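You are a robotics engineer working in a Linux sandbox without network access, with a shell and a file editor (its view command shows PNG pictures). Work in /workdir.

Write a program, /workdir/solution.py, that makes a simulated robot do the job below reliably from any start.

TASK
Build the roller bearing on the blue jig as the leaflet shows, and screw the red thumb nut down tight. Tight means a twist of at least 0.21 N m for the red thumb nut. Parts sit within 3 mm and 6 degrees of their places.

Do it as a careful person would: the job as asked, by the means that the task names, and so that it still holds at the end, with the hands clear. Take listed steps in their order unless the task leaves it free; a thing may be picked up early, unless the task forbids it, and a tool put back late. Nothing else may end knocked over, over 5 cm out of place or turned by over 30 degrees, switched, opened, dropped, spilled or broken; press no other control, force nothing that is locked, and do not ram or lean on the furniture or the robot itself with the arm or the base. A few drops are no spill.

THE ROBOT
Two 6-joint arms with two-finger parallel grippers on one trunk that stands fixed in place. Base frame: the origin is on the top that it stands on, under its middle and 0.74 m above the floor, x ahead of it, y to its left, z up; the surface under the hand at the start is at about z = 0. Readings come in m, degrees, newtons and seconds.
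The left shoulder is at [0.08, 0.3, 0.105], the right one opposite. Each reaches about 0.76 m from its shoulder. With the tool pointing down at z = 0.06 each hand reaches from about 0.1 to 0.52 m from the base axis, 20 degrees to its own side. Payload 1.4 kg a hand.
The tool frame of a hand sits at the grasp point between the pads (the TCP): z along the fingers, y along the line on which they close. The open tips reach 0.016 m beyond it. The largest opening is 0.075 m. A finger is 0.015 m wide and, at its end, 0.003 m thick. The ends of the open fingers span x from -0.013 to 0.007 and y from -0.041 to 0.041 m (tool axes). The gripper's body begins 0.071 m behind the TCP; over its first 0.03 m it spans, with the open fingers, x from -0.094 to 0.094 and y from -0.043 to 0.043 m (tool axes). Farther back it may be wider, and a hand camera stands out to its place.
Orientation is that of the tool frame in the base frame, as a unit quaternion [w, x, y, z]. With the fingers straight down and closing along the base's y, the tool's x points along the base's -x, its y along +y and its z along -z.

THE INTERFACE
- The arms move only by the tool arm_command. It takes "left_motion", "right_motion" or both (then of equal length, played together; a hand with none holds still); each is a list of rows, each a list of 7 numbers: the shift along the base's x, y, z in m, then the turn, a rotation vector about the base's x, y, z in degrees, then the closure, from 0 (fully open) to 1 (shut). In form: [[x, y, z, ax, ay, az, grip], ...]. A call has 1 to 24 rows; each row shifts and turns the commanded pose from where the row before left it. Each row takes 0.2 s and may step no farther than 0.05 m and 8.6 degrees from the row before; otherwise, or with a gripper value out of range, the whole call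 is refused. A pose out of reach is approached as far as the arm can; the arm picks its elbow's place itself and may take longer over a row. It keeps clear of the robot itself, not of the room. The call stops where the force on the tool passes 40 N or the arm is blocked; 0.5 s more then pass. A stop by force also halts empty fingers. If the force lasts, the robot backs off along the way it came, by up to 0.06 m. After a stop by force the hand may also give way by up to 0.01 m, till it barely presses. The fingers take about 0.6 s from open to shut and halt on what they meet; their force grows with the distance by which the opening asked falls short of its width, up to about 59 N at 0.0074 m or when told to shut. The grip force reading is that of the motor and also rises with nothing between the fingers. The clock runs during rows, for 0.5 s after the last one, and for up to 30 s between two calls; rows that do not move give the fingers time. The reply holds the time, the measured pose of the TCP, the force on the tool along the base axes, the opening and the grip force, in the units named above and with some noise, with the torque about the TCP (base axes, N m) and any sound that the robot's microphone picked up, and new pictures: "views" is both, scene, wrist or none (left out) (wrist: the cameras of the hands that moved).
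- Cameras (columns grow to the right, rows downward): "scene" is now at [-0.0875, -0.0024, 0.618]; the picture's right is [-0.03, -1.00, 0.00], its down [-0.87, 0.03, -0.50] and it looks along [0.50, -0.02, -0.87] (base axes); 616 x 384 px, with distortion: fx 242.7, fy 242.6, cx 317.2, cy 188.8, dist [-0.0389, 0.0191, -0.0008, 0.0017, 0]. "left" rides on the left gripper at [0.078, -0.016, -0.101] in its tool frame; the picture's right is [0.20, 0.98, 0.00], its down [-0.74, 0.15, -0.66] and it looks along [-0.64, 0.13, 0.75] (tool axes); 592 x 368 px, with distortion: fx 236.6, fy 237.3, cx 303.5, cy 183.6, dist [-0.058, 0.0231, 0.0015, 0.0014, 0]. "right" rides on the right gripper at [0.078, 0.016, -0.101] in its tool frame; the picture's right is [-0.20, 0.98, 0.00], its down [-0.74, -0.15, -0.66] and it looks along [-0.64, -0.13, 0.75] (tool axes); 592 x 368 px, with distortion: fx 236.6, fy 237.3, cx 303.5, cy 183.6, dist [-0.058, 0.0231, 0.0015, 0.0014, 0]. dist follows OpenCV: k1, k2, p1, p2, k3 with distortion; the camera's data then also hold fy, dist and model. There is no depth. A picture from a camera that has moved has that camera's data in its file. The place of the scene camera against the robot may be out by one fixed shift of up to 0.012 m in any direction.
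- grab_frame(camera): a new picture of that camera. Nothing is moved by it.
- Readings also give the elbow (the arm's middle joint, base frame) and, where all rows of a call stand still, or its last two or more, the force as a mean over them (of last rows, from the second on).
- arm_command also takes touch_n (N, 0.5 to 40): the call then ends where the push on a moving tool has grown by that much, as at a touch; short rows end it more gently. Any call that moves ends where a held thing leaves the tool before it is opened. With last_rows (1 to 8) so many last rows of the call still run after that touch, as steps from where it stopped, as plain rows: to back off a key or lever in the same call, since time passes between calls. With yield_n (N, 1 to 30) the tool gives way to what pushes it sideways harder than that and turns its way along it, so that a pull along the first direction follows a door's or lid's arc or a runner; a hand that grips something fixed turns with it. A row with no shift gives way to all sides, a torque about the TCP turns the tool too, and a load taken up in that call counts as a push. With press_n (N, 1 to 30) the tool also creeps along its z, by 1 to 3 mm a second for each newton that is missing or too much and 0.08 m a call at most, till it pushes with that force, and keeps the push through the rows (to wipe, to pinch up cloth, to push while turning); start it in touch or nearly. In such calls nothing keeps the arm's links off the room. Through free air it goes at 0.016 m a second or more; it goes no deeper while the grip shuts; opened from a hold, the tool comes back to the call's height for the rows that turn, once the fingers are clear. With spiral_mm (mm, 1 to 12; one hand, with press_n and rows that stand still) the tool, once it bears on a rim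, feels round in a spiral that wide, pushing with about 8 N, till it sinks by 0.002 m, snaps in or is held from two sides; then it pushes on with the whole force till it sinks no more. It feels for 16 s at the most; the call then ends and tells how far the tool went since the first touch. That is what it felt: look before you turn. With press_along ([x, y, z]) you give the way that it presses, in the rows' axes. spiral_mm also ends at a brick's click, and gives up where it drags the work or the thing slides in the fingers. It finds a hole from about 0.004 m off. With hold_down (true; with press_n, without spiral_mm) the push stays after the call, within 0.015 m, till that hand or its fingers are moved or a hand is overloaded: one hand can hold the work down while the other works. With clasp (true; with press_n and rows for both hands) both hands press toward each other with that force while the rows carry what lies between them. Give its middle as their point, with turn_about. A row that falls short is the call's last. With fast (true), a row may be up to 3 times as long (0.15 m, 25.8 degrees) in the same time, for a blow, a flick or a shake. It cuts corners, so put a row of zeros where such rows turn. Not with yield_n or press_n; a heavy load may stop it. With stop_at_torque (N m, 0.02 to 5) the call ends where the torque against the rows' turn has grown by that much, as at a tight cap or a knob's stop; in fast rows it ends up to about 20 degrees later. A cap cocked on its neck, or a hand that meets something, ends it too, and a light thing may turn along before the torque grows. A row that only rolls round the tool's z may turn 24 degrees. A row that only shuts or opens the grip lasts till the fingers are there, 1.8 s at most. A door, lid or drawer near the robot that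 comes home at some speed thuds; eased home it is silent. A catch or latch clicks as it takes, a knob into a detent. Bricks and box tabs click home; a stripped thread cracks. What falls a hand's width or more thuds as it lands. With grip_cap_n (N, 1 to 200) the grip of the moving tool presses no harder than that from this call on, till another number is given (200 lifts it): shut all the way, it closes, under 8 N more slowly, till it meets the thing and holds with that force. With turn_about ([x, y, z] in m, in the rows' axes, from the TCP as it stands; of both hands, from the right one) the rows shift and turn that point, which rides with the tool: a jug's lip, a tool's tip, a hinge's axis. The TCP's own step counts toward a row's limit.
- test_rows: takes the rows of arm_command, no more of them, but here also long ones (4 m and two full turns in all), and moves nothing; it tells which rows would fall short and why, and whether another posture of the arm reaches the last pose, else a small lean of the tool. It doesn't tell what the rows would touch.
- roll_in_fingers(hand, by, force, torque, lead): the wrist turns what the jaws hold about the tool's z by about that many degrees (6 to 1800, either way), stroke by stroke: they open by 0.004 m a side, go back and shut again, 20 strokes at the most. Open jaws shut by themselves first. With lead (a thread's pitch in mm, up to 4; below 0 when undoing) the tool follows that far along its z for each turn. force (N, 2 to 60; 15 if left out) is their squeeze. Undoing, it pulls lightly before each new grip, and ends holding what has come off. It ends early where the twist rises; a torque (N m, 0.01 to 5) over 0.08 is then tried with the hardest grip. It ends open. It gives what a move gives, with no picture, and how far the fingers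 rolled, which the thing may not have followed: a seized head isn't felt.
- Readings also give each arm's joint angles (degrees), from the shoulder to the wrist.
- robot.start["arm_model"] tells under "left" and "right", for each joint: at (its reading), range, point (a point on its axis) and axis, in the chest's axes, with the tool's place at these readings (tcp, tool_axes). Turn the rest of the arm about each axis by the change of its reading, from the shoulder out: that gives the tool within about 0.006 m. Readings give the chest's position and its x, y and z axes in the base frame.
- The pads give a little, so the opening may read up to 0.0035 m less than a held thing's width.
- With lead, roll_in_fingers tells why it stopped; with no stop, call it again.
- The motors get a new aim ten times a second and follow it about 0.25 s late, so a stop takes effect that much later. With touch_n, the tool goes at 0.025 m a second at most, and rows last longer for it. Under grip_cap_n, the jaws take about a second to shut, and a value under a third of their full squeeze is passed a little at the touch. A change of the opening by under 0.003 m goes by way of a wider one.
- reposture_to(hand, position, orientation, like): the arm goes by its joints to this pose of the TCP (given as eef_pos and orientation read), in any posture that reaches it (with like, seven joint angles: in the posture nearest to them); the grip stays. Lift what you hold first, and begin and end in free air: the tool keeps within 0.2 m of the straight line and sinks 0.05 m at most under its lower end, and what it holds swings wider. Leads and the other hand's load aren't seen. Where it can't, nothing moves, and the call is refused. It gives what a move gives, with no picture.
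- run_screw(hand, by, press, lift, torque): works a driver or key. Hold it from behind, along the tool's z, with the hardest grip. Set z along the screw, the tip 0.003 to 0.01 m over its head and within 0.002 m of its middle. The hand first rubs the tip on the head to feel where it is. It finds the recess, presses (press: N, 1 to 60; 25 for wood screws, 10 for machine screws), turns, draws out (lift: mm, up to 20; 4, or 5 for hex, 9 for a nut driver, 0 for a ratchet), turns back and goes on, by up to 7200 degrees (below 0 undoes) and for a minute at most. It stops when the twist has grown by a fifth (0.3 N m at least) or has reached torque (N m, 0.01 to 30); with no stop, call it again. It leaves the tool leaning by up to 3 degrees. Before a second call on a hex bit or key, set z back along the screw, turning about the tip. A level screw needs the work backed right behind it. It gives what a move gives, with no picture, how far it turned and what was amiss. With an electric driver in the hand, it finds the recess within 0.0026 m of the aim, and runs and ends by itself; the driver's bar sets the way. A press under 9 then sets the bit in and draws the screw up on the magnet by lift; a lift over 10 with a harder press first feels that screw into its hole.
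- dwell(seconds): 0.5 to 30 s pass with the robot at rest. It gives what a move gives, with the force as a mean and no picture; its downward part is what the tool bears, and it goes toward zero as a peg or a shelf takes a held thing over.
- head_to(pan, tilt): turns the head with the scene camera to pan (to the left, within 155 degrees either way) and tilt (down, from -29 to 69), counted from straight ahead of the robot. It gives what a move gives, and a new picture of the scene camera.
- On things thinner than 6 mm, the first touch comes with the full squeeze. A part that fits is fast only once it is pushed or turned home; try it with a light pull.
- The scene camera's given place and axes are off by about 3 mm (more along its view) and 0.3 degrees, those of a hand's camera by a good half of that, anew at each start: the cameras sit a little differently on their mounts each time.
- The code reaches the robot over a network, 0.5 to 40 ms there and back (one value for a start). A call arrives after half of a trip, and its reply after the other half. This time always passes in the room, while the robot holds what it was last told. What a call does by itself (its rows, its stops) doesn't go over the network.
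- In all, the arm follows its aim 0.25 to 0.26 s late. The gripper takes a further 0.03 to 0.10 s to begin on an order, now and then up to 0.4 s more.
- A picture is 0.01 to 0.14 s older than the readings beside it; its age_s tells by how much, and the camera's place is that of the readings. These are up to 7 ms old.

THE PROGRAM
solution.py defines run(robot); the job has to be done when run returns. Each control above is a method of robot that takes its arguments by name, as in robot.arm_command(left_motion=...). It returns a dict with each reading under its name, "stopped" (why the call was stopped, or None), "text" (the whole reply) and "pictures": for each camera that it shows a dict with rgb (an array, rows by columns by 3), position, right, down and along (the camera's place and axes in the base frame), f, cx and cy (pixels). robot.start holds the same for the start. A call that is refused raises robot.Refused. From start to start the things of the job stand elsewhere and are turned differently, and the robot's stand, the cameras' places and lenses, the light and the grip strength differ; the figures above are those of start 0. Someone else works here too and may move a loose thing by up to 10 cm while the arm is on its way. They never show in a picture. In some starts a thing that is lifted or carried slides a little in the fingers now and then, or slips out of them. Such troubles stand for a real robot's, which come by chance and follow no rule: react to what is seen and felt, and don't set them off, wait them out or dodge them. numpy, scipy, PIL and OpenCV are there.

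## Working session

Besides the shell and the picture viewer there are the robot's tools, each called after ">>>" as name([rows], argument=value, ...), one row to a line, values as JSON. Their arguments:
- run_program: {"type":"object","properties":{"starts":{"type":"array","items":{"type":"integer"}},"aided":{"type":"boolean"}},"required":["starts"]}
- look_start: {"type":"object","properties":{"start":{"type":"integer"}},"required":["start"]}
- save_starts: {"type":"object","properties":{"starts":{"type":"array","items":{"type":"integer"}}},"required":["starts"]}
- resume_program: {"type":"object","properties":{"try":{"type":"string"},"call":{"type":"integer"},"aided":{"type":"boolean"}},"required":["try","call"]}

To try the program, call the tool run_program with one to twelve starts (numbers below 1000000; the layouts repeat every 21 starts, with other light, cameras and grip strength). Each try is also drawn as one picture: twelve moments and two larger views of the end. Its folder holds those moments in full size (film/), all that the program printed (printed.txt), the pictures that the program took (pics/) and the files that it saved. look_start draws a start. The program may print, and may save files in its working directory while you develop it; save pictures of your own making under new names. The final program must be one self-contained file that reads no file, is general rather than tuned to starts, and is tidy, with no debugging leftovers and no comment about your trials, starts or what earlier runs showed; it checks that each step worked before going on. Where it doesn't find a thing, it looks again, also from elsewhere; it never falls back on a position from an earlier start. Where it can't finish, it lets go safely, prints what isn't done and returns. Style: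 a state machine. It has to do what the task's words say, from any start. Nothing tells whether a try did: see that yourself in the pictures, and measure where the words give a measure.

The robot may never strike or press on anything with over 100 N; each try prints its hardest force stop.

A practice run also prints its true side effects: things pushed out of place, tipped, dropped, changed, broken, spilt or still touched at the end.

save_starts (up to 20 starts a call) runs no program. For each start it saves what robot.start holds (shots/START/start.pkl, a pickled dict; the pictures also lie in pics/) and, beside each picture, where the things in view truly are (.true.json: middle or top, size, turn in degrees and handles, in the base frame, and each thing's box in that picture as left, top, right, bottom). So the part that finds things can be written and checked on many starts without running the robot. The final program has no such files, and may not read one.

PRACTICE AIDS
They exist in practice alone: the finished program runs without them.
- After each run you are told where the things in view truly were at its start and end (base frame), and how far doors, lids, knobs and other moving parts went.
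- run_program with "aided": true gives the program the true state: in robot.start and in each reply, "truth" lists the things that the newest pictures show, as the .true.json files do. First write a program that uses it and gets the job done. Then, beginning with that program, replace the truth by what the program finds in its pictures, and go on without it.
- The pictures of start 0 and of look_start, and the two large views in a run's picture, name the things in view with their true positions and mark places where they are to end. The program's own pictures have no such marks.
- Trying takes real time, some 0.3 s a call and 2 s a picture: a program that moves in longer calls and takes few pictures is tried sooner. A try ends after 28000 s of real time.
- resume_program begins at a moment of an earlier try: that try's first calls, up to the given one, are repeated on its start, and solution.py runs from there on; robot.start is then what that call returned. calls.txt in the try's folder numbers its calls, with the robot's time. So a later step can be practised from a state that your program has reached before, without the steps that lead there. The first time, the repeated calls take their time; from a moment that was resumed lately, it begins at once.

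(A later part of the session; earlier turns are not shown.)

View /workdir/v/a.png

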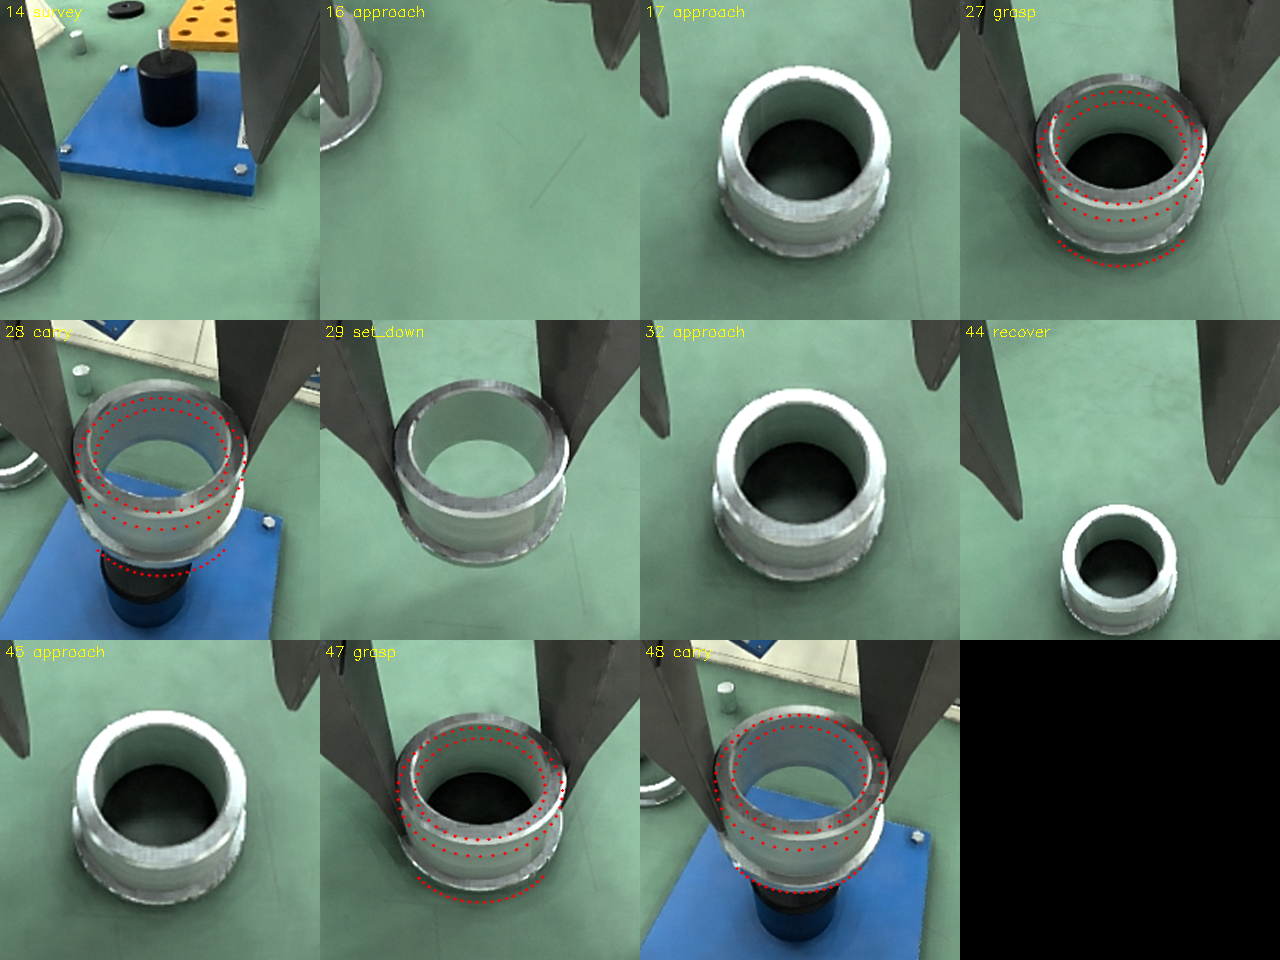

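```bash
cd /workdir; wc -l src/*.py; cat src/n_job.py
```

```text
   202 src/a_kin.py
    76 src/b_view.py
   170 src/c_fit.py
   215 src/d_shapes.py
   107 src/e_survey.py
    40 src/f_body.py
   104 src/g_space.py
   139 src/h_arm.py
   130 src/i_calib.py
   123 src/j_parts.py
   156 src/k_hand.py
   164 src/l_bench.py
   276 src/m_plan.py
   438 src/n_job.py
  2340 total


# --------------------------------------------------------------------------
# The job
# --------------------------------------------------------------------------

HOVER = 7 * MM
FLEX = 0.15   # of how far a hand stays short of its aim, the share that the motors do not show
SURVEY_PANS = (0, 45, -45)
NOWHERE = Pose((10.0, 0.0, 0.0))
SNUG, TIGHT = 0.25, 0.45   # N m as read, the wrist's friction included
NUT_GRIP_LEVEL, NUT_TURN_LEVEL = NUT.seat + 3 * MM, NUT.seat - 1 * MM
FREE_TURNS = 4   # the nut needs more than that to get from the stud's tip to the disc
MOST_SETBACKS, MOST_MOVES, MOST_SEARCHES, MOST_TRIES, MOST_TURNS = 10, 30, 2, 5, 12


class Aim:
    """Where to aim a held part, given that it may be off from where it seems, most of all along the line of sight."""

    def __init__(self, sight):
        draws = np.random.default_rng(0).standard_t(3, (2000, 4))
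        self.errors = (0.45 * draws[:, :3] + 1.1 * draws[:, 3:] * sight) * MM
        self.weights, self.shift, self.tries = np.ones(len(draws)), np.zeros(3), 0

    def chances(self, shifts):
        """For each shift and each error, whether the part goes in."""
        return ramp(np.linalg.norm((shifts[:, None] + self.errors)[..., :2], axis=2), 1.4 * MM, 0.8 * MM)

    def landed(self, offset, rim):
        """Aim anew, as the part landed at offset from its entry; rim gives the height of what lies around that."""
        places = offset + self.errors
        self.weights *= 1 - 0.95 * self.chances(offset[None])[0]
        if rim:
            self.weights /= 1 + ((places[:, 2] - rim(places)) / (0.7 * MM)) ** 2
        shifts = grid_shifts(4 * MM, 0.3 * MM)
        self.shift, self.tries = shifts[np.argmax(self.chances(shifts) @ self.weights)], self.tries + 1


class Step:
    """What has been tried for the part that comes next."""

    def __init__(self):
        self.setbacks = self.moves = self.searches = 0
        self.failed, self.outlooks = [], []
        self.turned, self.stroke, self.grip = 0.0, None, None

    def shuns(self, part):
        return sum(flat_distance(part.pose.p, place) < 0.01 for place in self.failed) > 1


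class Job:
    """The state machine: each state is a method that returns the next one."""

    def __init__(self, robot):
        self.robot = robot
        self.hands = [Hand(robot, name) for name in SIDE]
        self.hand = self.bench = self.planner = self.move = self.stand = self.aim = None
        self.calibrated, self.step = [], Step()

    def run(self, state):
        while state:
            try:
                state = state()
            except (Setback, self.robot.Refused) as setback:
                print("Setback:", setback)
                self.step.setbacks += 1
                state = self.recover if self.step.setbacks <= MOST_SETBACKS else self.give_up

    # ---- looking and travelling ------------------------------------------

    def scene(self, reply):
        view = View(reply["pictures"]["scene"])
        colour = view.bench_colour()
        view.balance(BENCH_GREEN if colour is None else colour)
        hide_stand(view)
        for hand in self.hands:
            hide_arm(view, hand.name, hand.arm.q, hand.arm.opening)
        return view

    def look(self, rough=False):
        """The working hand's last picture, with its camera's pose checked against the jig."""
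        hand = self.hand
        if hand.part and not hand.grips(hand.part.kind):
            raise Setback(f"the {hand.part.kind.name} slipped out")
        view, state = hand.view(), hand.arm.state
        covers = [(hand.eye.tool(*state) @ hand.held, hand.part.kind.tube)] if hand.part else []
        self.bench.sight(hand.eye, state, view, covers, rough)
        hand.bias = view.pose @ hand.eye.camera(state).inv()
        return view

    def way(self, hand, start, goal, opening=None, margin=0.012):
        """Legs from one posture to another, above the parts."""
        points = np.vstack([hand.points(), hand.points(opening)])
        way = find_way(self.planner.space(hand), hand.name, start, goal, points, margin)
        if way is None:
            raise Setback(f"no free way for the {hand.name} arm")
        return [(q, BRISK) for q in way]

    def travel(self, hand, goal, opening=None, settle=2, margin=0.012):
        """Go to a posture, and take a picture there unless the arm is not to settle."""
        hand.bias = Pose()
        hand.arm.follow(self.way(hand, hand.arm.links, goal, opening, margin), opening, settle, look=settle > 0)

    def park(self, hand):
        if np.abs(hand.arm.q - park_posture(hand.name)).max() > 5 * DEG:
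            self.travel(hand, park_posture(hand.name), FULL_OPENING, settle=0)

    def use(self, hand):
        """Make hand the working one; at its first use its arm is calibrated."""
        self.park(self.planner.other(hand))
        self.hand = hand
        if hand not in self.calibrated:
            for q in self.planner.sighting_postures(hand, 6):
                self.travel(hand, q, FULL_OPENING, settle=3, margin=0.025)
                hand.check_mount()
                self.look(rough=True)
                self.bench.calibration.refine()
            self.calibrated.append(hand)
        return hand

    # ---- handling ----------------------------------------------------------

    def lift_to(self, stand):
        """Legs that lift the held part from where it is and take it above a stand."""
        hand = self.hand
        over_jig = flat_distance(hand.part_pose.p, self.bench.jig.p) < OUTER.radius
        legs = hand.lift((OVER_STUD if over_jig else CARRY_LEVEL) - hand.part_pose.p[2])
        hand.bias = Pose()
        return legs + self.way(hand, legs[-1][0], stand.above)

    def let_go(self, level, opening, look=False):
        """Open the fingers and lift their tips to a level."""
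        hand = self.hand
        hand.hold(None, None)
        hand.arm.follow(hand.lift(level - hand.tip_level), min(opening, FULL_OPENING), 1 + look, look, open_first=True)

    def put_down_here(self):
        hand = self.hand
        if hand.part:
            hand.arm.follow(hand.shaft(hand.tool, [0.0, -hand.part_pose.p[2]], SLOW), settle=2)

    def entry(self):
        """The pose at which the held part enters its place."""
        return Pose(self.bench.entry(self.hand.part.kind) + self.aim.shift, self.stand.pose.R)

    def hover(self, legs, level):
        """After legs, come from a level to just above the entry, from where the shoulder alone gets there."""
        hand, entry = self.hand, self.entry()
        tool = entry @ hand.held.inv()
        down = hand.shaft(tool, [level - entry.p[2], HOVER + 6 * MM, 0.0])
        posture = down.pop()[0]
        posture[1] += HOVER / joint_twists(hand.name, posture, entry.p)[2, 1]
        hand.arm.learn(*hand.arm.follow(legs + down + [(posture, GENTLE)], settle=3, look=True))

    def watch(self):
        """Measure the part in the fingers and those on the jig in the last picture."""
        hand, kind = self.hand, self.hand.part.kind
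        view = self.look()
        if not hand.measure_held(view) and self.step.setbacks < 4:
            raise Setback(f"the {kind.name} has shifted in the fingers")
        self.bench.watch_built(view, [(hand.part_pose, kind.tube)])

    def around_nut(self, yaws, level):
        """Legs that turn the hand about the stud."""
        tools = [Pose(self.bench.jig.p + UP * level, rot_z(yaw)) @ self.step.grip for yaw in yaws]
        return [(q, BRISK) for q in map(self.hand.posture, tools) if q is not None]

    def nut_yaws(self):
        """The yaws of the stroke that lie behind the hand and those that lie ahead of it."""
        stroke = self.step.stroke
        now = (self.hand.tool @ self.step.grip.inv()).yaw
        at = int(np.argmin(np.abs(wrap(np.array(stroke) - now))))
        return stroke[at::-1], stroke[at + 1:]

    def built_in(self, pose):
        self.bench.built.append(Part(self.bench.next_kind, pose))
        self.step = Step()
        return self.choose

    # ---- states ----------------------------------------------------------

    def begin(self):
        """Find the jig, the tray and the leaflet."""
        view = self.scene(self.robot.start)
        jig = find_jig(view)
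        for pan in SURVEY_PANS:
            if jig is None:
                view = self.scene(self.robot.head_to(pan=pan / 2, tilt=52))
                jig = find_jig(view)
        if jig is None:
            print("Not done: nothing is built, as the blue jig was not found.")
            return None
        self.bench = Bench(jig, find_tray(view), find_leaflet(view, jig) or NOWHERE, [hand.eye for hand in self.hands])
        self.planner = Planner(self.bench, self.hands)
        for hand in self.hands:
            hand.check_mount()
        return self.survey

    def survey(self):
        """Find the loose parts with the head camera, the arms out of its way."""
        bench = self.bench
        for hand in self.hands:
            self.park(hand)
        views = [self.scene(self.robot.head_to(pan=pan, tilt=62)) for pan in SURVEY_PANS]
        if not self.calibrated:
            bench.leaflet = find_leaflet(views[0], bench.jig) or bench.leaflet
            bench.sight(bench.head, views[0].told, views[0], rough=True)
            self.use(self.planner.builder)
            bench.leaflet = upright(bench.leaflet.shifted(bench.head.x[:3]))
        bench.loose = []
        for view in views:
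            bench.sight(bench.head, view.told, view)
            bench.add(find_parts(view, bench.wanted(), (0.42, 0.0), (0.52, 0.8), bench.ground))
        return self.choose

    def search(self):
        """Look for the next part: with the head camera, then from close by, outward from where a part went missing."""
        step = self.step
        if not step.outlooks:
            step.searches += 1
            step.failed, step.outlooks = [], self.planner.outlooks(self.bench.last_loss)
            return self.survey if step.searches <= MOST_SEARCHES else self.give_up
        hand, posture, place = step.outlooks.pop(0)
        self.travel(self.use(hand), posture, FULL_OPENING, margin=0.02)
        self.bench.refresh(self.look(), place, 0.16)
        return self.choose

    def choose(self):
        step = self.step
        if self.bench.next_kind is None:
            return self.finish
        self.move = self.planner.next_move(self.hand, [part for part in self.bench.loose if not step.shuns(part)])
        if self.move is None:
            return self.search
        step.moves += 1
        return self.approach if step.moves <= MOST_MOVES else self.give_up

    def approach(self):
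        """Go above the part, and see whether it is still there."""
        move, hand = self.move, self.use(self.move.hand)
        part, kind, expected = move.part, move.part.kind, move.part.pose.p
        self.travel(hand, move.pick.above, kind.widths[0])
        if part not in self.bench.refresh(self.look(), expected):
            self.step.failed.append(expected)
            self.bench.forget(part)
            return self.choose
        move.pick = part.kind is kind and self.planner.taking(hand, part, part.pose, move.grip, move.pick.pose)
        return self.grasp if move.pick and flat_distance(expected, part.pose.p) < 0.015 else self.choose

    def grasp(self):
        move, hand = self.move, self.hand
        part, kind, tool = move.part, move.part.kind, move.pick.pose @ move.grip
        self.step.failed.append(part.pose.p)
        hand.arm.learn(*hand.arm.follow(hand.shaft(tool, [CARRY_LEVEL, 8 * MM, 0.0]), settle=2))
        if (hand.tool.p - tool.p)[2] > 6 * MM:
            raise Setback(f"the fingers did not get down beside the {kind.name}")
        hand.trim(hand.tool.to_world(PAD), tool.to_world(PAD), np.array([0.9, 1.3, 1.3]) * MM)
        hand.arm.set_opening(0.0, look=True)
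        if not hand.grips(kind):
            raise Setback(f"the fingers missed the {kind.name}")
        self.step.failed.pop()
        self.bench.forget(part)
        view, across = self.look(), hand.tool.R[:, 1]
        pose = move.pick.pose.shifted(across * ((hand.tool.p - tool.p) @ across))
        fit = fit_outline(view, kind.close, pose, np.array([1.2 * MM, 1.2 * MM, 0.3 * MM, 0.003, 0.003, 0.03 if kind.turn else 1e-4]))
        hand.hold(part, hand.tool.inv() @ (fit.pose if fit.support > 0.5 else pose))
        return self.carry if move.direct else self.set_down

    def set_down(self):
        """Leave the held part on a free place of the bench."""
        hand, part = self.hand, self.hand.part
        stand = self.planner.leaving(hand, part, hand.held.inv()) or self.planner.leaving(hand, part, self.move.grip)
        if stand is None:
            raise Setback(f"no place to leave the {part.kind.name}")
        hand.arm.follow(self.lift_to(stand), settle=2, look=True)
        self.bench.refresh(self.look(), stand.pose.p)
        if self.planner.free_room(part, stand.pose.p) < 8 * MM:
            raise Setback(f"the place for the {part.kind.name} is taken")
        tool = stand.pose @ hand.held.inv()
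        hand.arm.follow(hand.shaft(tool, [CARRY_LEVEL, 6 * MM]) + hand.shaft(tool, [6 * MM, -2 * MM], SLOW), settle=2)
        part.pose, part.brought = upright(hand.part_pose @ Pose(UP * part.kind.height / 2)), True
        part.kind = ROLLER if abs(stand.pose.R[2, 0]) > 0.5 else part.kind
        self.let_go(CARRY_LEVEL + part.kind.pinch[2], hand.arm.opening + 2 * LET_GO)
        self.bench.loose.append(part)
        return self.choose

    def carry(self):
        hand, kind = self.hand, self.hand.part.kind
        self.stand = self.planner.entering(hand, kind, hand.held.inv()) or self.planner.entering(hand, kind, self.move.grip)
        if self.stand is None:
            raise Setback(f"the {kind.name} cannot be built in as it is held")
        self.aim = Aim(self.stand.pose.R @ unit(hand.held.to_local(hand.eye.mount.p) - UP * kind.height / 2))
        legs = self.lift_to(self.stand)
        if kind is ROLLER:
            self.hover(legs + legs[-1:], OVER_STUD)
        else:
            hand.arm.follow(legs, settle=2, look=True)
            self.watch()
            self.hover([], hand.part_pose.p[2])
        return self.line_up

    def line_up(self):
        """Bring the part, as the camera shows it, level and straight above its entry."""
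        hand = self.hand
        for _ in range(3):
            self.watch()
            pose, goal = hand.part_pose, self.entry().p
            if pose.R[2, 2] < np.cos(3 * DEG) or pose.p[2] < goal[2] + 2 * MM:
                self.hover([], pose.p[2])
            elif hand.trim(pose.p, goal, np.array([np.inf, 0.35, 0.3]) * MM) > 2.5 * MM:
                hand.arm.send([hand.arm.aim], look=True)
            else:
                break
        return self.insert

    def insert(self):
        """Lower the part gently; if it lands on a rim, lift it and line it up again."""
        hand, kind = self.hand, self.hand.part.kind
        entry = self.entry()
        tool = Pose(entry.p, hand.part_pose.R) @ hand.held.inv()
        depth = kind.entry - kind.release + (2 * MM if kind.release == kind.seat else 0)
        start = hand.arm.links + hand.swung(hand.part_pose.p, entry.p - UP * 2 * MM) * [0, 1, 0, 0, 0, 0]
        first = min(depth, 12 * MM)
        hand.arm.follow([(start, SLOW)] + hand.shaft(tool, [-2 * MM, -first], SLOW), settle=2)
        offset = hand.part_pose.p - self.bench.entry(kind)
        if offset[2] > min(5 * MM - first, -3.2 * MM):
            self.aim.landed(offset + UP * FLEX * (offset[2] + first), self.bench.pocket_rim if kind is ROLLER else None)
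            if self.aim.tries == MOST_TRIES:
                raise Setback(f"the {kind.name} did not go in")
            self.hover([], hand.part_pose.p[2])
            return self.line_up
        if depth > first:
            hand.arm.follow(hand.shaft(tool, [-first, -depth], 2 * SLOW), settle=2)
        if kind is not NUT:
            return self.release
        self.step.stroke, self.step.grip = self.planner.stroke(hand, self.move.grip), hand.held.inv()
        hand.hold(None, None)
        return self.screw

    def screw(self):
        """Turn the nut clockwise for one stroke, in shorter steps once it begins to bind."""
        arm, yaws, twists = self.hand.arm, self.nut_yaws()[1], [0.0]
        while yaws:
            count = 1 if twists[-1] > SNUG else 3 if self.step.turned > FREE_TURNS * 2 * np.pi else 16
            legs, yaws = self.around_nut(yaws[:count], NUT_TURN_LEVEL), yaws[count:]
            if legs:
                arm.follow(legs)
                twists.append(arm.reply[arm.name + "_ft_torque"][2])
                self.step.turned += len(legs) * STROKE_STEP
            if min(twists[-2:]) > TIGHT:
                return self.release
        return self.regrip if self.step.turned < MOST_TURNS * 2 * np.pi else self.give_up

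    def regrip(self):
        """Turn the open fingers back, and take the nut again."""
        hand, step = self.hand, self.step
        step.grip = self.move.grip
        hand.arm.follow(self.around_nut(self.nut_yaws()[0], NUT_GRIP_LEVEL), NUT.widths[0], settle=2, open_first=True)
        hand.arm.set_opening(0.0)
        if not hand.grips(NUT):
            step.stroke = None
            raise Setback("the thumb nut is not on the stud")
        return self.screw

    def release(self):
        self.let_go(OVER_STUD, self.hand.arm.opening + LET_GO * (3 if self.step.stroke else 1), look=True)
        return self.inspect

    def inspect(self):
        """See whether the part that left the fingers over the jig sits in its place."""
        view = self.look()
        self.bench.watch_built(view, [])
        pose = self.bench.seated(view, self.bench.next_kind)
        if pose:
            return self.built_in(pose)
        self.bench.refresh(view, self.bench.jig.p, 0.2)
        return self.press

    def press(self):
        """Push the part home with the shut fingertips; where they stop tells whether it is there."""
        hand, kind = self.hand, self.bench.next_kind
        seat = self.bench.seat(kind)
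        top, proud = kind.seat + kind.height, np.inf
        for turn in (15, 195, 105, 285) if kind.face[0] else (0, 0):
            point = seat + heading(turn * DEG) * (kind.radius - 2.5 * MM) * (kind.face[0] > 0) + UP * kind.height
            stand, grip = self.planner.touching(hand, self.bench.jig.to_world(point))
            self.travel(hand, stand.above, 0.0)
            self.look()
            tool = stand.pose @ grip
            hand.arm.follow(hand.shaft(tool, [hand.tip_level - top, 0.015]) + hand.shaft(tool, [0.015, -0.014], SLOW), settle=2)
            before, proud = proud, hand.tip_level - top
            hand.arm.follow(hand.lift(max(OVER_STUD, top + 0.015) - hand.tip_level))
            if proud < -2.5 * MM:
                self.step.stroke = None
                return self.choose
            if max(proud, before if kind.face[0] else 0.0) < 2.5 * MM:
                return self.built_in(Pose(seat))
        raise Setback(f"the {kind.name} stands proud of its place")

    def recover(self):
        """Get clear of the work; a part that is still held is put down, to be taken anew."""
        hand = self.hand
        if hand is None:
            return self.survey
        if hand.part and hand.grips(hand.part.kind):
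            return self.set_down
        if self.step.stroke and hand.tip_level < STUD[3]:
            return self.regrip
        lost, over_jig = hand.part, flat_distance(hand.tool.to_world(PAD), self.bench.jig.p) < OUTER.radius + 0.02
        self.bench.last_loss = hand.tool.p if lost else self.bench.last_loss
        opening = self.move.part.kind.widths[0] if self.move and not over_jig else hand.arm.opening + LET_GO
        self.let_go(OVER_STUD, opening, look=True)
        if lost and over_jig:
            return self.inspect
        self.bench.refresh(self.look(), hand.tool.p, 0.2)
        return self.choose

    def finish(self):
        for hand in self.hands:
            self.park(hand)
        print("The bearing is built and the thumb nut is tight.")

    def give_up(self):
        """Put down what is held, get the hands clear, and tell what is left to do."""
        hand = self.hand
        ways_out = [self.set_down] if hand and hand.part and hand.grips(hand.part.kind) else []
        ways_out += [self.put_down_here, lambda: self.let_go(OVER_STUD, hand.arm.opening + 2 * LET_GO)] if hand else []
        for action in ways_out + [lambda each=each: self.park(each) for each in self.hands]:
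            try:
                action()
            except (Setback, self.robot.Refused) as setback:
                print("Setback:", setback)
        print("Not done:", ", ".join(kind.name for kind in STEPS[len(self.bench.built):]))


def run(robot):
    job = Job(robot)
    job.run(job.begin)
```

```bash
cd /workdir; cat src/a_kin.py src/b_view.py src/c_fit.py
```

```text
"""Build the roller bearing on the blue jig and screw the red thumb nut tight.

The head camera finds the parts; the hand cameras measure each of them, the
part in the fingers and the jig from close by.  The job is a state machine
(class Job).  Lengths are in m and angles in radians unless a name says else.
"""
from dataclasses import dataclass
from functools import partial
from itertools import islice, product

import cv2
import numpy as np
from scipy import ndimage
from scipy.spatial.transform import Rotation

MM = 1e-3
DEG = np.pi / 180
UP = np.array([0.0, 0.0, 1.0])

# --------------------------------------------------------------------------
# Poses and kinematics
# --------------------------------------------------------------------------


def rot_x(a):
    c, s = np.cos(a), np.sin(a)
    return np.array([[1, 0, 0], [0, c, -s], [0, s, c]])


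def rot_y(a):
    c, s = np.cos(a), np.sin(a)
    return np.array([[c, 0, s], [0, 1, 0], [-s, 0, c]])


def rot_z(a):
    c, s = np.cos(a), np.sin(a)
    return np.array([[c, -s, 0], [s, c, 0], [0, 0, 1]])


def rot_vec(v):
    return cv2.Rodrigues(np.asarray(v, float))[0]


def vec_of(rot):
    return Rotation.from_matrix(rot).as_rotvec()


def wrap(a, period=2 * np.pi):
    return (a + period / 2) % period - period / 2


def unit(v):
    return v / (np.linalg.norm(v, axis=-1, keepdims=True) + 1e-12)


def heading(a):
    return np.array([np.cos(a), np.sin(a), 0.0])


def flat_distance(a, b):
    return float(np.hypot(a[0] - b[0], a[1] - b[1]))


class Pose:
    """A frame: its origin p and its axes, the columns of R."""

    def __init__(self, p=(0, 0, 0), R=None):
        self.p = np.array(p, float)
        self.R = np.eye(3) if R is None else R

    def __matmul__(self, other):
        return Pose(self.p + self.R @ other.p, self.R @ other.R)

    def inv(self):
        return Pose(-self.R.T @ self.p, self.R.T)

    def to_world(self, points):
        return points @ self.R.T + self.p

    def to_local(self, points):
        return (points - self.p) @ self.R

    def shifted(self, step):
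        return Pose(self.p + step, self.R)

    def nudged(self, twist):
        """Shifted by twist[:3] and turned about its origin by twist[3:]."""
        return Pose(self.p + twist[:3], rot_vec(twist[3:]) @ self.R)

    def twist_to(self, other):
        return np.r_[other.p - self.p, vec_of(other.R @ self.R.T)]

    @property
    def yaw(self):
        return float(np.arctan2(self.R[1, 0], self.R[0, 0]))

    @property
    def tilt(self):
        return float(np.arccos(np.clip(self.R[2, 2], -1, 1)))


FINGERS_DOWN = np.diag([-1.0, 1.0, -1.0])
FLANGE_TO_TOOL = np.array([[0, 0, 1.0], [0, 1, 0], [-1, 0, 0]])
WRIST_TO_TCP = np.array([0.044, 0.0, 0.1663])
SIDE = {"left": 1, "right": -1}
UPPER_ARM, FOREARM, WRIST_LINK = 0.264, np.array([0.245, 0.0, 0.06]), 0.074


def tool_axes(yaw, pitch=0.0, roll=0.0):
    """Fingers down, the camera looking along yaw; pitch tips them that way."""
    return rot_z(yaw) @ rot_y(-pitch) @ rot_x(roll) @ FINGERS_DOWN


def arm_base(hand):
    return np.array([0.06, 0.3 * SIDE[hand], 0.105])


def arm_chain(hand, q):
    """The tool's pose and the places of shoulder, elbow and both wrist joints."""
    R = rot_z(q[0])
    shoulder = arm_base(hand) + R[:, 0] * 0.02
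    R = R @ rot_y(q[1])
    elbow = shoulder + R[:, 2] * UPPER_ARM
    R = R @ rot_y(q[2])
    wrist = elbow + R @ FOREARM
    R = R @ rot_y(q[3])
    swivel = wrist + R[:, 0] * WRIST_LINK
    R = R @ rot_z(q[4]) @ rot_x(q[5]) @ FLANGE_TO_TOOL
    return Pose(swivel + R @ WRIST_TO_TCP, R), (shoulder, elbow, wrist, swivel)


def forward(hand, q):
    return arm_chain(hand, q)[0]


def inverse(hand, tool):
    """The elbow-up joint angles for a pose of the tool; None if it is too far."""
    w = tool.p - tool.R @ WRIST_TO_TCP - arm_base(hand)
    swing = np.arctan2(w[1], w[0])
    m = rot_z(-swing) @ tool.R @ FLANGE_TO_TOOL.T
    dip = np.arctan2(-m[2, 0], m[0, 0])
    r = np.hypot(w[0], w[1]) - 0.02 - WRIST_LINK * np.cos(dip)
    z = w[2] + WRIST_LINK * np.sin(dip)
    d = np.hypot(r, z)
    c = (UPPER_ARM ** 2 + d * d - FOREARM @ FOREARM) / (2 * UPPER_ARM * d)
    if abs(c) > 1:
        return None
    lean = np.arctan2(r, z) - np.arccos(c)
    rise = np.arctan2(z - UPPER_ARM * np.cos(lean), r - UPPER_ARM * np.sin(lean))
    bend = np.arctan2(FOREARM[2], FOREARM[0]) - rise - lean
    return np.array([swing, lean, bend, dip - lean - bend,
                     np.arcsin(np.clip(m[1, 0], -1, 1)), np.arctan2(-m[1, 2], m[1, 1])])


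def joint_twists(hand, q, point):
    """How each joint (a column) shifts a point that rides on the tool, and turns the tool."""
    tool, (shoulder, elbow, wrist, swivel) = arm_chain(hand, q)
    across = heading(q[0] + np.pi / 2)
    axes = np.array([UP, across, across, across, np.cross(unit(swivel - wrist), across), tool.R[:, 2]])
    places = np.array([arm_base(hand), shoulder, elbow, wrist, swivel, swivel])
    return np.vstack([np.cross(axes, point - places).T, axes.T])


NO_LOAD = (0.0, np.zeros(3))


def weight_torques(hand, q, load=NO_LOAD):
    """Roughly what the links and a load (mass, place in the hand) put on each joint, in N m."""
    tool, (shoulder, elbow, wrist, swivel) = arm_chain(hand, q)
    lumps = np.array([(shoulder + elbow) / 2, (elbow + wrist) / 2, (wrist + swivel) / 2,
                      swivel + tool.R @ [0.01, 0, 0.06], tool.to_world(load[1])])
    carried = np.triu(np.ones((6, 5)), -1)
    carried[5, 3] = 1
    weights = carried * [1.4, 1.0, 0.45, 1.2, load[0]] * 9.81
    twists = joint_twists(hand, q, np.zeros(3))
    return -(weights * (twists[2][:, None] + np.cross(twists[3:].T[:, None], lumps)[..., 2])).sum(1)


def joints_of_reply(hand, reply):
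    """The joint angles that agree best with all of an arm's rounded readings."""
    a, s, turn = reply[hand + "_joint angles"], SIDE[hand], reply[hand + "_orientation"]
    q = np.array([-s * a[0], a[1], a[3] - 90, a[4], s * (a[5] - 90), -s * a[6]]) * DEG
    told = Pose(reply[hand + "_eef_pos"], Rotation.from_quat([*turn[1:], turn[0]]).as_matrix())
    tool = forward(hand, q)
    slope = np.vstack([joint_twists(hand, q, tool.p), np.eye(6)])
    miss = np.r_[tool.twist_to(told), np.zeros(6)]
    weight = 1 / np.repeat([0.1 * MM, 0.05 * DEG, 0.035 * DEG, 0.035 * DEG], 3)
    return q + np.linalg.lstsq(slope * weight[:, None], miss * weight, rcond=None)[0]


def reading_of_joints(hand, q):
    s, d = SIDE[hand], q / DEG
    return [float(v) for v in (-s * d[0], d[1], 0, d[2] + 90, d[3], 90 + s * d[4], -s * d[5])]


JOINT_LOW = np.array([-140, -60, -70, -88, -88, -118]) * DEG
JOINT_HIGH = np.array([140, 110, 85, 88, 88, 118]) * DEG


def joint_room(q):
    """How far the nearest joint is from its end; below zero past it."""
    return -1.0 if q is None else float(np.minimum(q - JOINT_LOW, JOINT_HIGH - q).min())


# --------------------------------------------------------------------------
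# Pictures
# --------------------------------------------------------------------------

BENCH_GREEN = np.array([0.50, 0.66, 0.555])


class View:
    """A picture with its camera; colours are balanced on the green bench."""

    def __init__(self, picture, pose=None):
        self.focal = np.array([picture["f"], picture.get("fy", picture["f"])])
        self.middle = np.array([picture["cx"], picture["cy"]])
        self.dist = np.array(picture.get("dist", np.zeros(5)), float)
        axes = np.array([picture["right"], picture["down"], picture["along"]]).T
        self.told = Pose(picture["position"], Rotation.from_matrix(axes).as_matrix())
        self.pose = pose or self.told
        self.raw = np.asarray(picture["rgb"], np.float32) / 255
        self.height, self.width = self.raw.shape[:2]
        self.hidden = np.zeros((self.height, self.width), np.uint8)
        self.rgb = self.raw

    def bench_colour(self):
        """The commonest greenish colour where the picture shows the bench's plane."""
        v, u = np.mgrid[2:self.height:4, 2:self.width:4].reshape(2, -1)
        rays = self.rays(np.c_[u, v])
        colours = self.raw[v, u][(rays[:, 2] < -0.5 * np.linalg.norm(rays, axis=1))] + 0.01
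        ratio = np.log(colours[:, 1:2] / colours[:, ::2])
        green = (ratio.sum(1) > 0.2) & (ratio.min(1) > -0.02) & (ratio.max(1) < 0.7)
        green &= (colours[:, 1] > 0.2) & (colours[:, 1] < 0.97)
        return np.median(colours[green], axis=0) if green.sum() > 200 else None

    def balance(self, bench):
        self.rgb = self.raw * (BENCH_GREEN / bench).astype(np.float32)
        return self

    def project(self, points, pose=None):
        c = (pose or self.pose).to_local(points)
        depth = np.maximum(c[..., 2], 1e-3)
        x, y = c[..., 0] / depth, c[..., 1] / depth
        k1, k2, p1, p2, k3 = self.dist
        r = np.minimum(x * x + y * y, 4.0)
        g = 1 + r * (k1 + r * (k2 + r * k3))
        return np.stack([x * g + 2 * p1 * x * y + p2 * (r + 2 * x * x),
                         y * g + 2 * p2 * x * y + p1 * (r + 2 * y * y)], -1) * self.focal + self.middle

    def rays(self, pixels):
        seen = (np.asarray(pixels, float) - self.middle) / self.focal
        true = cv2.undistortPoints(seen.reshape(-1, 1, 2), np.eye(3), self.dist).reshape(-1, 2)
        return np.c_[true, np.ones(len(true))] @ self.pose.R.T

    def on_plane(self, pixels, z):
        rays = self.rays(pixels)
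        return self.pose.p + rays * ((z - self.pose.p[2]) / np.minimum(rays[:, 2], -1e-6))[:, None]

    def shows(self, pixels, margin=2):
        """Which pixels lie in the picture and are not covered by the robot."""
        u, v = pixels[..., 0], pixels[..., 1]
        inside = (u >= margin) & (u < self.width - 1 - margin) & (v >= margin) & (v < self.height - 1 - margin)
        u, v = np.where(inside, u + 0.5, 0).astype(int), np.where(inside, v + 0.5, 0).astype(int)
        return inside & (self.hidden[v, u] == 0)

    def sample(self, pixels, smooth=False):
        """The colours at pixels, an array of rows by columns by 2."""
        return cv2.remap(self.rgb, pixels.astype(np.float32), None,
                         cv2.INTER_CUBIC if smooth else cv2.INTER_LINEAR, borderMode=cv2.BORDER_REPLICATE)

    def hide(self, corners, margin=2):
        """Mark the convex body with these corners as covering the picture."""
        corners = corners[self.pose.to_local(corners)[:, 2] > 0.01]
        if len(corners) >= 3:
            hull = cv2.convexHull(np.clip(self.project(corners), -3000, 3000).round().astype(np.int32))
            cv2.fillConvexPoly(self.hidden, hull, 1)
            cv2.polylines(self.hidden, [hull], True, 1, 2 * margin + 1)


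# --------------------------------------------------------------------------
# Fitting outlines to pictures
# --------------------------------------------------------------------------


class Outline:
    """Edge points of a body, the way along the edge and out of it at each, and a
    cue: the colour weights by which the inside should exceed the outside, or
    zeros if any change of colour will do."""

    def __init__(self, points, along, out, cue):
        self.points = np.asarray(points, float).reshape(-1, 3)
        self.along, self.out, self.cue = (np.broadcast_to(a, self.points.shape) for a in (along, out, cue))

    def fields(self):
        return self.points, self.along, self.out, self.cue

    def __add__(self, other):
        return joined([self, other])

    def __getitem__(self, keep):
        return Outline(*(a[keep] for a in self.fields()))

    def __len__(self):
        return len(self.points)

    def cued(self, cue):
        return Outline(self.points, self.along, self.out, cue)

    def moved(self, pose):
        return Outline(pose.to_world(self.points), self.along @ pose.R.T, self.out @ pose.R.T, self.cue)


def joined(outlines):
    return Outline(*(np.vstack(parts) for parts in zip(*(outline.fields() for outline in outlines))))


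def circle_edge(radius, z, cue, count, bore=False, start=0.0, span=2 * np.pi):
    a = start + (np.arange(count) + 0.5) * span / count
    out = np.c_[np.cos(a), np.sin(a), 0 * a]
    return Outline(out * radius + UP * z, np.cross(UP, out), -out if bore else out, cue)


def line_edge(a, b, out, cue, count):
    a, b = np.array(a, float), np.array(b, float)
    return Outline(a + np.outer((np.arange(count) + 0.5) / count, b - a), unit(b - a), np.array(out, float), cue)


def behind(points, eye, tube, margin=0.0):
    """Which points a tube (bore, radius, foot, top) about the z axis hides from the eye."""
    bore, radius, foot, top = tube
    d = eye - points
    dz = np.where(np.abs(d[:, 2]) < 1e-9, 1e-9, d[:, 2])
    ends = np.sort(np.c_[foot - margin - points[:, 2], top + margin - points[:, 2]] / dz[:, None], axis=1).clip(0, 1)
    nearest = -(points[:, :2] * d[:, :2]).sum(1) / ((d[:, :2] ** 2).sum(1) + 1e-12)
    steps = np.c_[ends, np.clip(nearest, ends[:, 0], ends[:, 1])]
    r = np.linalg.norm(points[:, None, :2] + steps[..., None] * d[:, None, :2], axis=2)
    return (ends[:, 1] > ends[:, 0]) & (r[:, 2] < radius + margin) & (r.max(1) > bore - margin)


def in_picture(view, edges):
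    """Pixels and outward normals of edges that are given in the base frame."""
    pixels = view.project(edges.points)
    along = unit(view.project(edges.points + 1e-4 * edges.along) - pixels)
    normal = np.c_[along[:, 1], -along[:, 0]]
    out = view.project(edges.points + 1e-4 * edges.out) - pixels
    return pixels, normal * np.where((normal * out).sum(1) < 0, -1, 1)[:, None]


def contrast(step, cue):
    return np.where(cue.any(-1), (step * cue).sum(-1), 0.6 * np.linalg.norm(step, axis=-1))


def edge_steps(view, pixels, normal, cue, reach):
    """Where along each normal the cued colour step lies, and how strong it is."""
    pitch = 0.25
    along = np.arange(-reach - 1, reach + 1.01, pitch)
    colour = view.sample(pixels[:, None] + normal[:, None] * along[None, :, None], True)
    step, along = contrast(colour[:, :-6] - colour[:, 6:], cue[:, None]), along[3:-3]
    peak = (step[:, 1:-1] >= step[:, :-2]) & (step[:, 1:-1] > step[:, 2:])
    k = (np.where(peak, step[:, 1:-1], 0) * (1 - 0.4 * (along[1:-1] / reach) ** 2)).argmax(1) + 1
    rows = np.arange(len(k))
    a, b, c = step[rows, k - 1], step[rows, k], step[rows, k + 1]
    shift = np.clip((a - c) / np.minimum(2 * (a - 2 * b + c), -1e-9), -1, 1)
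    return along[k] + pitch * shift, np.where(peak[rows, k - 1], b, 0)


FAINT_STEP, CLEAR_STEP = 0.025, 0.10


def match_scores(view, edges, shifts, gap=1.2):
    """How well edges in the base frame match the picture after each of the shifts."""
    normal = in_picture(view, edges)[1] * gap
    pixels = view.project(edges.points[None] + shifts[:, None])
    step = contrast(view.sample(pixels - normal) - view.sample(pixels + normal), edges.cue)
    seen = view.shows(pixels)
    return (np.tanh(step / CLEAR_STEP) * seen).sum(1) / np.maximum(seen.sum(1), 0.5 * len(edges))


def grid_shifts(radius, pitch, a=(1.0, 0, 0), b=(0, 1.0, 0)):
    steps = np.arange(-np.ceil(radius / pitch), np.ceil(radius / pitch) + 1) * pitch
    i, j = (g.ravel() for g in np.meshgrid(steps, steps))
    keep = np.hypot(i, j) <= radius + 0.5 * pitch
    return np.outer(i[keep], a) + np.outer(j[keep], b)


class Fit:
    """A body's pose as one picture shows it; support is the share of its visible
    edges that were found, information the weight of the twist about pivot."""

    def __init__(self, pose, support=0.0, count=0, information=None, edges=None):
        self.pose, self.support, self.count, self.information, self.edges = pose, support, count, information, edges


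def fit_outline(view, shape, pose, spread, search=0.0, prior=None, pivot=None, covers=(), reaches=(3, 2, 1.5, 1.5), slack=0.0):
    """Fit shape (eye -> Outline, in the body's frame) to a view, starting at pose.

    spread holds the doubt about the prior pose (shift, then turn about pivot, in
    the base frame, or a matrix whose columns are the doubtful twists); search
    is how far to look sideways first; covers are (pose, tube) that hide edges;
    slack is how far an edge may seem to lie from its place, as a chamfer does.
    """
    prior = prior or pose
    pivot = Pose(prior.p if pivot is None else pivot)
    spread = np.diag(spread) if np.ndim(spread) == 1 else spread

    def edges_at(body):
        edges = shape(body.to_local(view.pose.p)).moved(body)
        for frame, tube in covers:
            edges = edges[~behind(frame.to_local(edges.points), frame.to_local(view.pose.p), tube, 1.5 * MM)]
        return edges

    def body_at(twist):
        return pivot.nudged(twist) @ pivot.inv() @ prior

    edges = edges_at(pose)
    if len(edges) < 6:
        return Fit(pose)
    if search:
        pixel = np.linalg.norm(edges.points.mean(0) - view.pose.p) / view.focal[0]
        shifts = grid_shifts(search, max(pixel, search / 25))
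        scores = match_scores(view, edges[::1 + len(edges) // 150], shifts)
        pose = pose.shifted(shifts[np.argmax(scores - 0.1 * (shifts ** 2).sum(1) / search ** 2)])
    x = np.linalg.lstsq(spread, pivot.twist_to(pose @ prior.inv() @ pivot), rcond=1e-6)[0]
    for reach in reaches:
        body = body_at(spread @ x)
        edges = edges_at(body)
        if len(edges) >= 6:
            pixels, normal = in_picture(view, edges)
            seen = view.shows(pixels)
            edges, pixels, normal = edges[seen], pixels[seen], normal[seen]
        if len(edges) < 6:
            return Fit(pose)
        offset, strength = edge_steps(view, pixels, normal, edges.cue, reach)
        trust = np.clip((strength - FAINT_STEP) / (CLEAR_STEP - FAINT_STEP), 0, 1)
        lever = edges.points - (pivot.p + (spread @ x)[:3])
        pull = np.stack([((view.project(edges.points + 1e-5 * e) - pixels) * normal).sum(1) / 1e-5 for e in np.eye(3)], 1)
        slope = np.c_[pull, np.cross(lever, pull)]
        jacobian, step = slope @ spread, np.zeros(len(x))
        noise = 0.25 * np.sqrt(max(1.0, len(edges) / 30))
        for width in (reach, reach / 2, 0.5, 0.4):
            weight = trust / (1 + ((offset - jacobian @ step) / width) ** 2) / noise ** 2
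            step = np.linalg.solve(jacobian.T @ (weight[:, None] * jacobian) + np.eye(len(x)),
                                   jacobian.T @ (weight * offset) - x)
        x = x + step
    found = (strength > FAINT_STEP) & (np.abs(offset - jacobian @ step) < np.maximum(0.8, slack * np.linalg.norm(pull, axis=1)))
    return Fit(body_at(spread @ x), float(found.mean()), int(found.sum()),
               slope.T @ (weight[:, None] * slope), edges)
```

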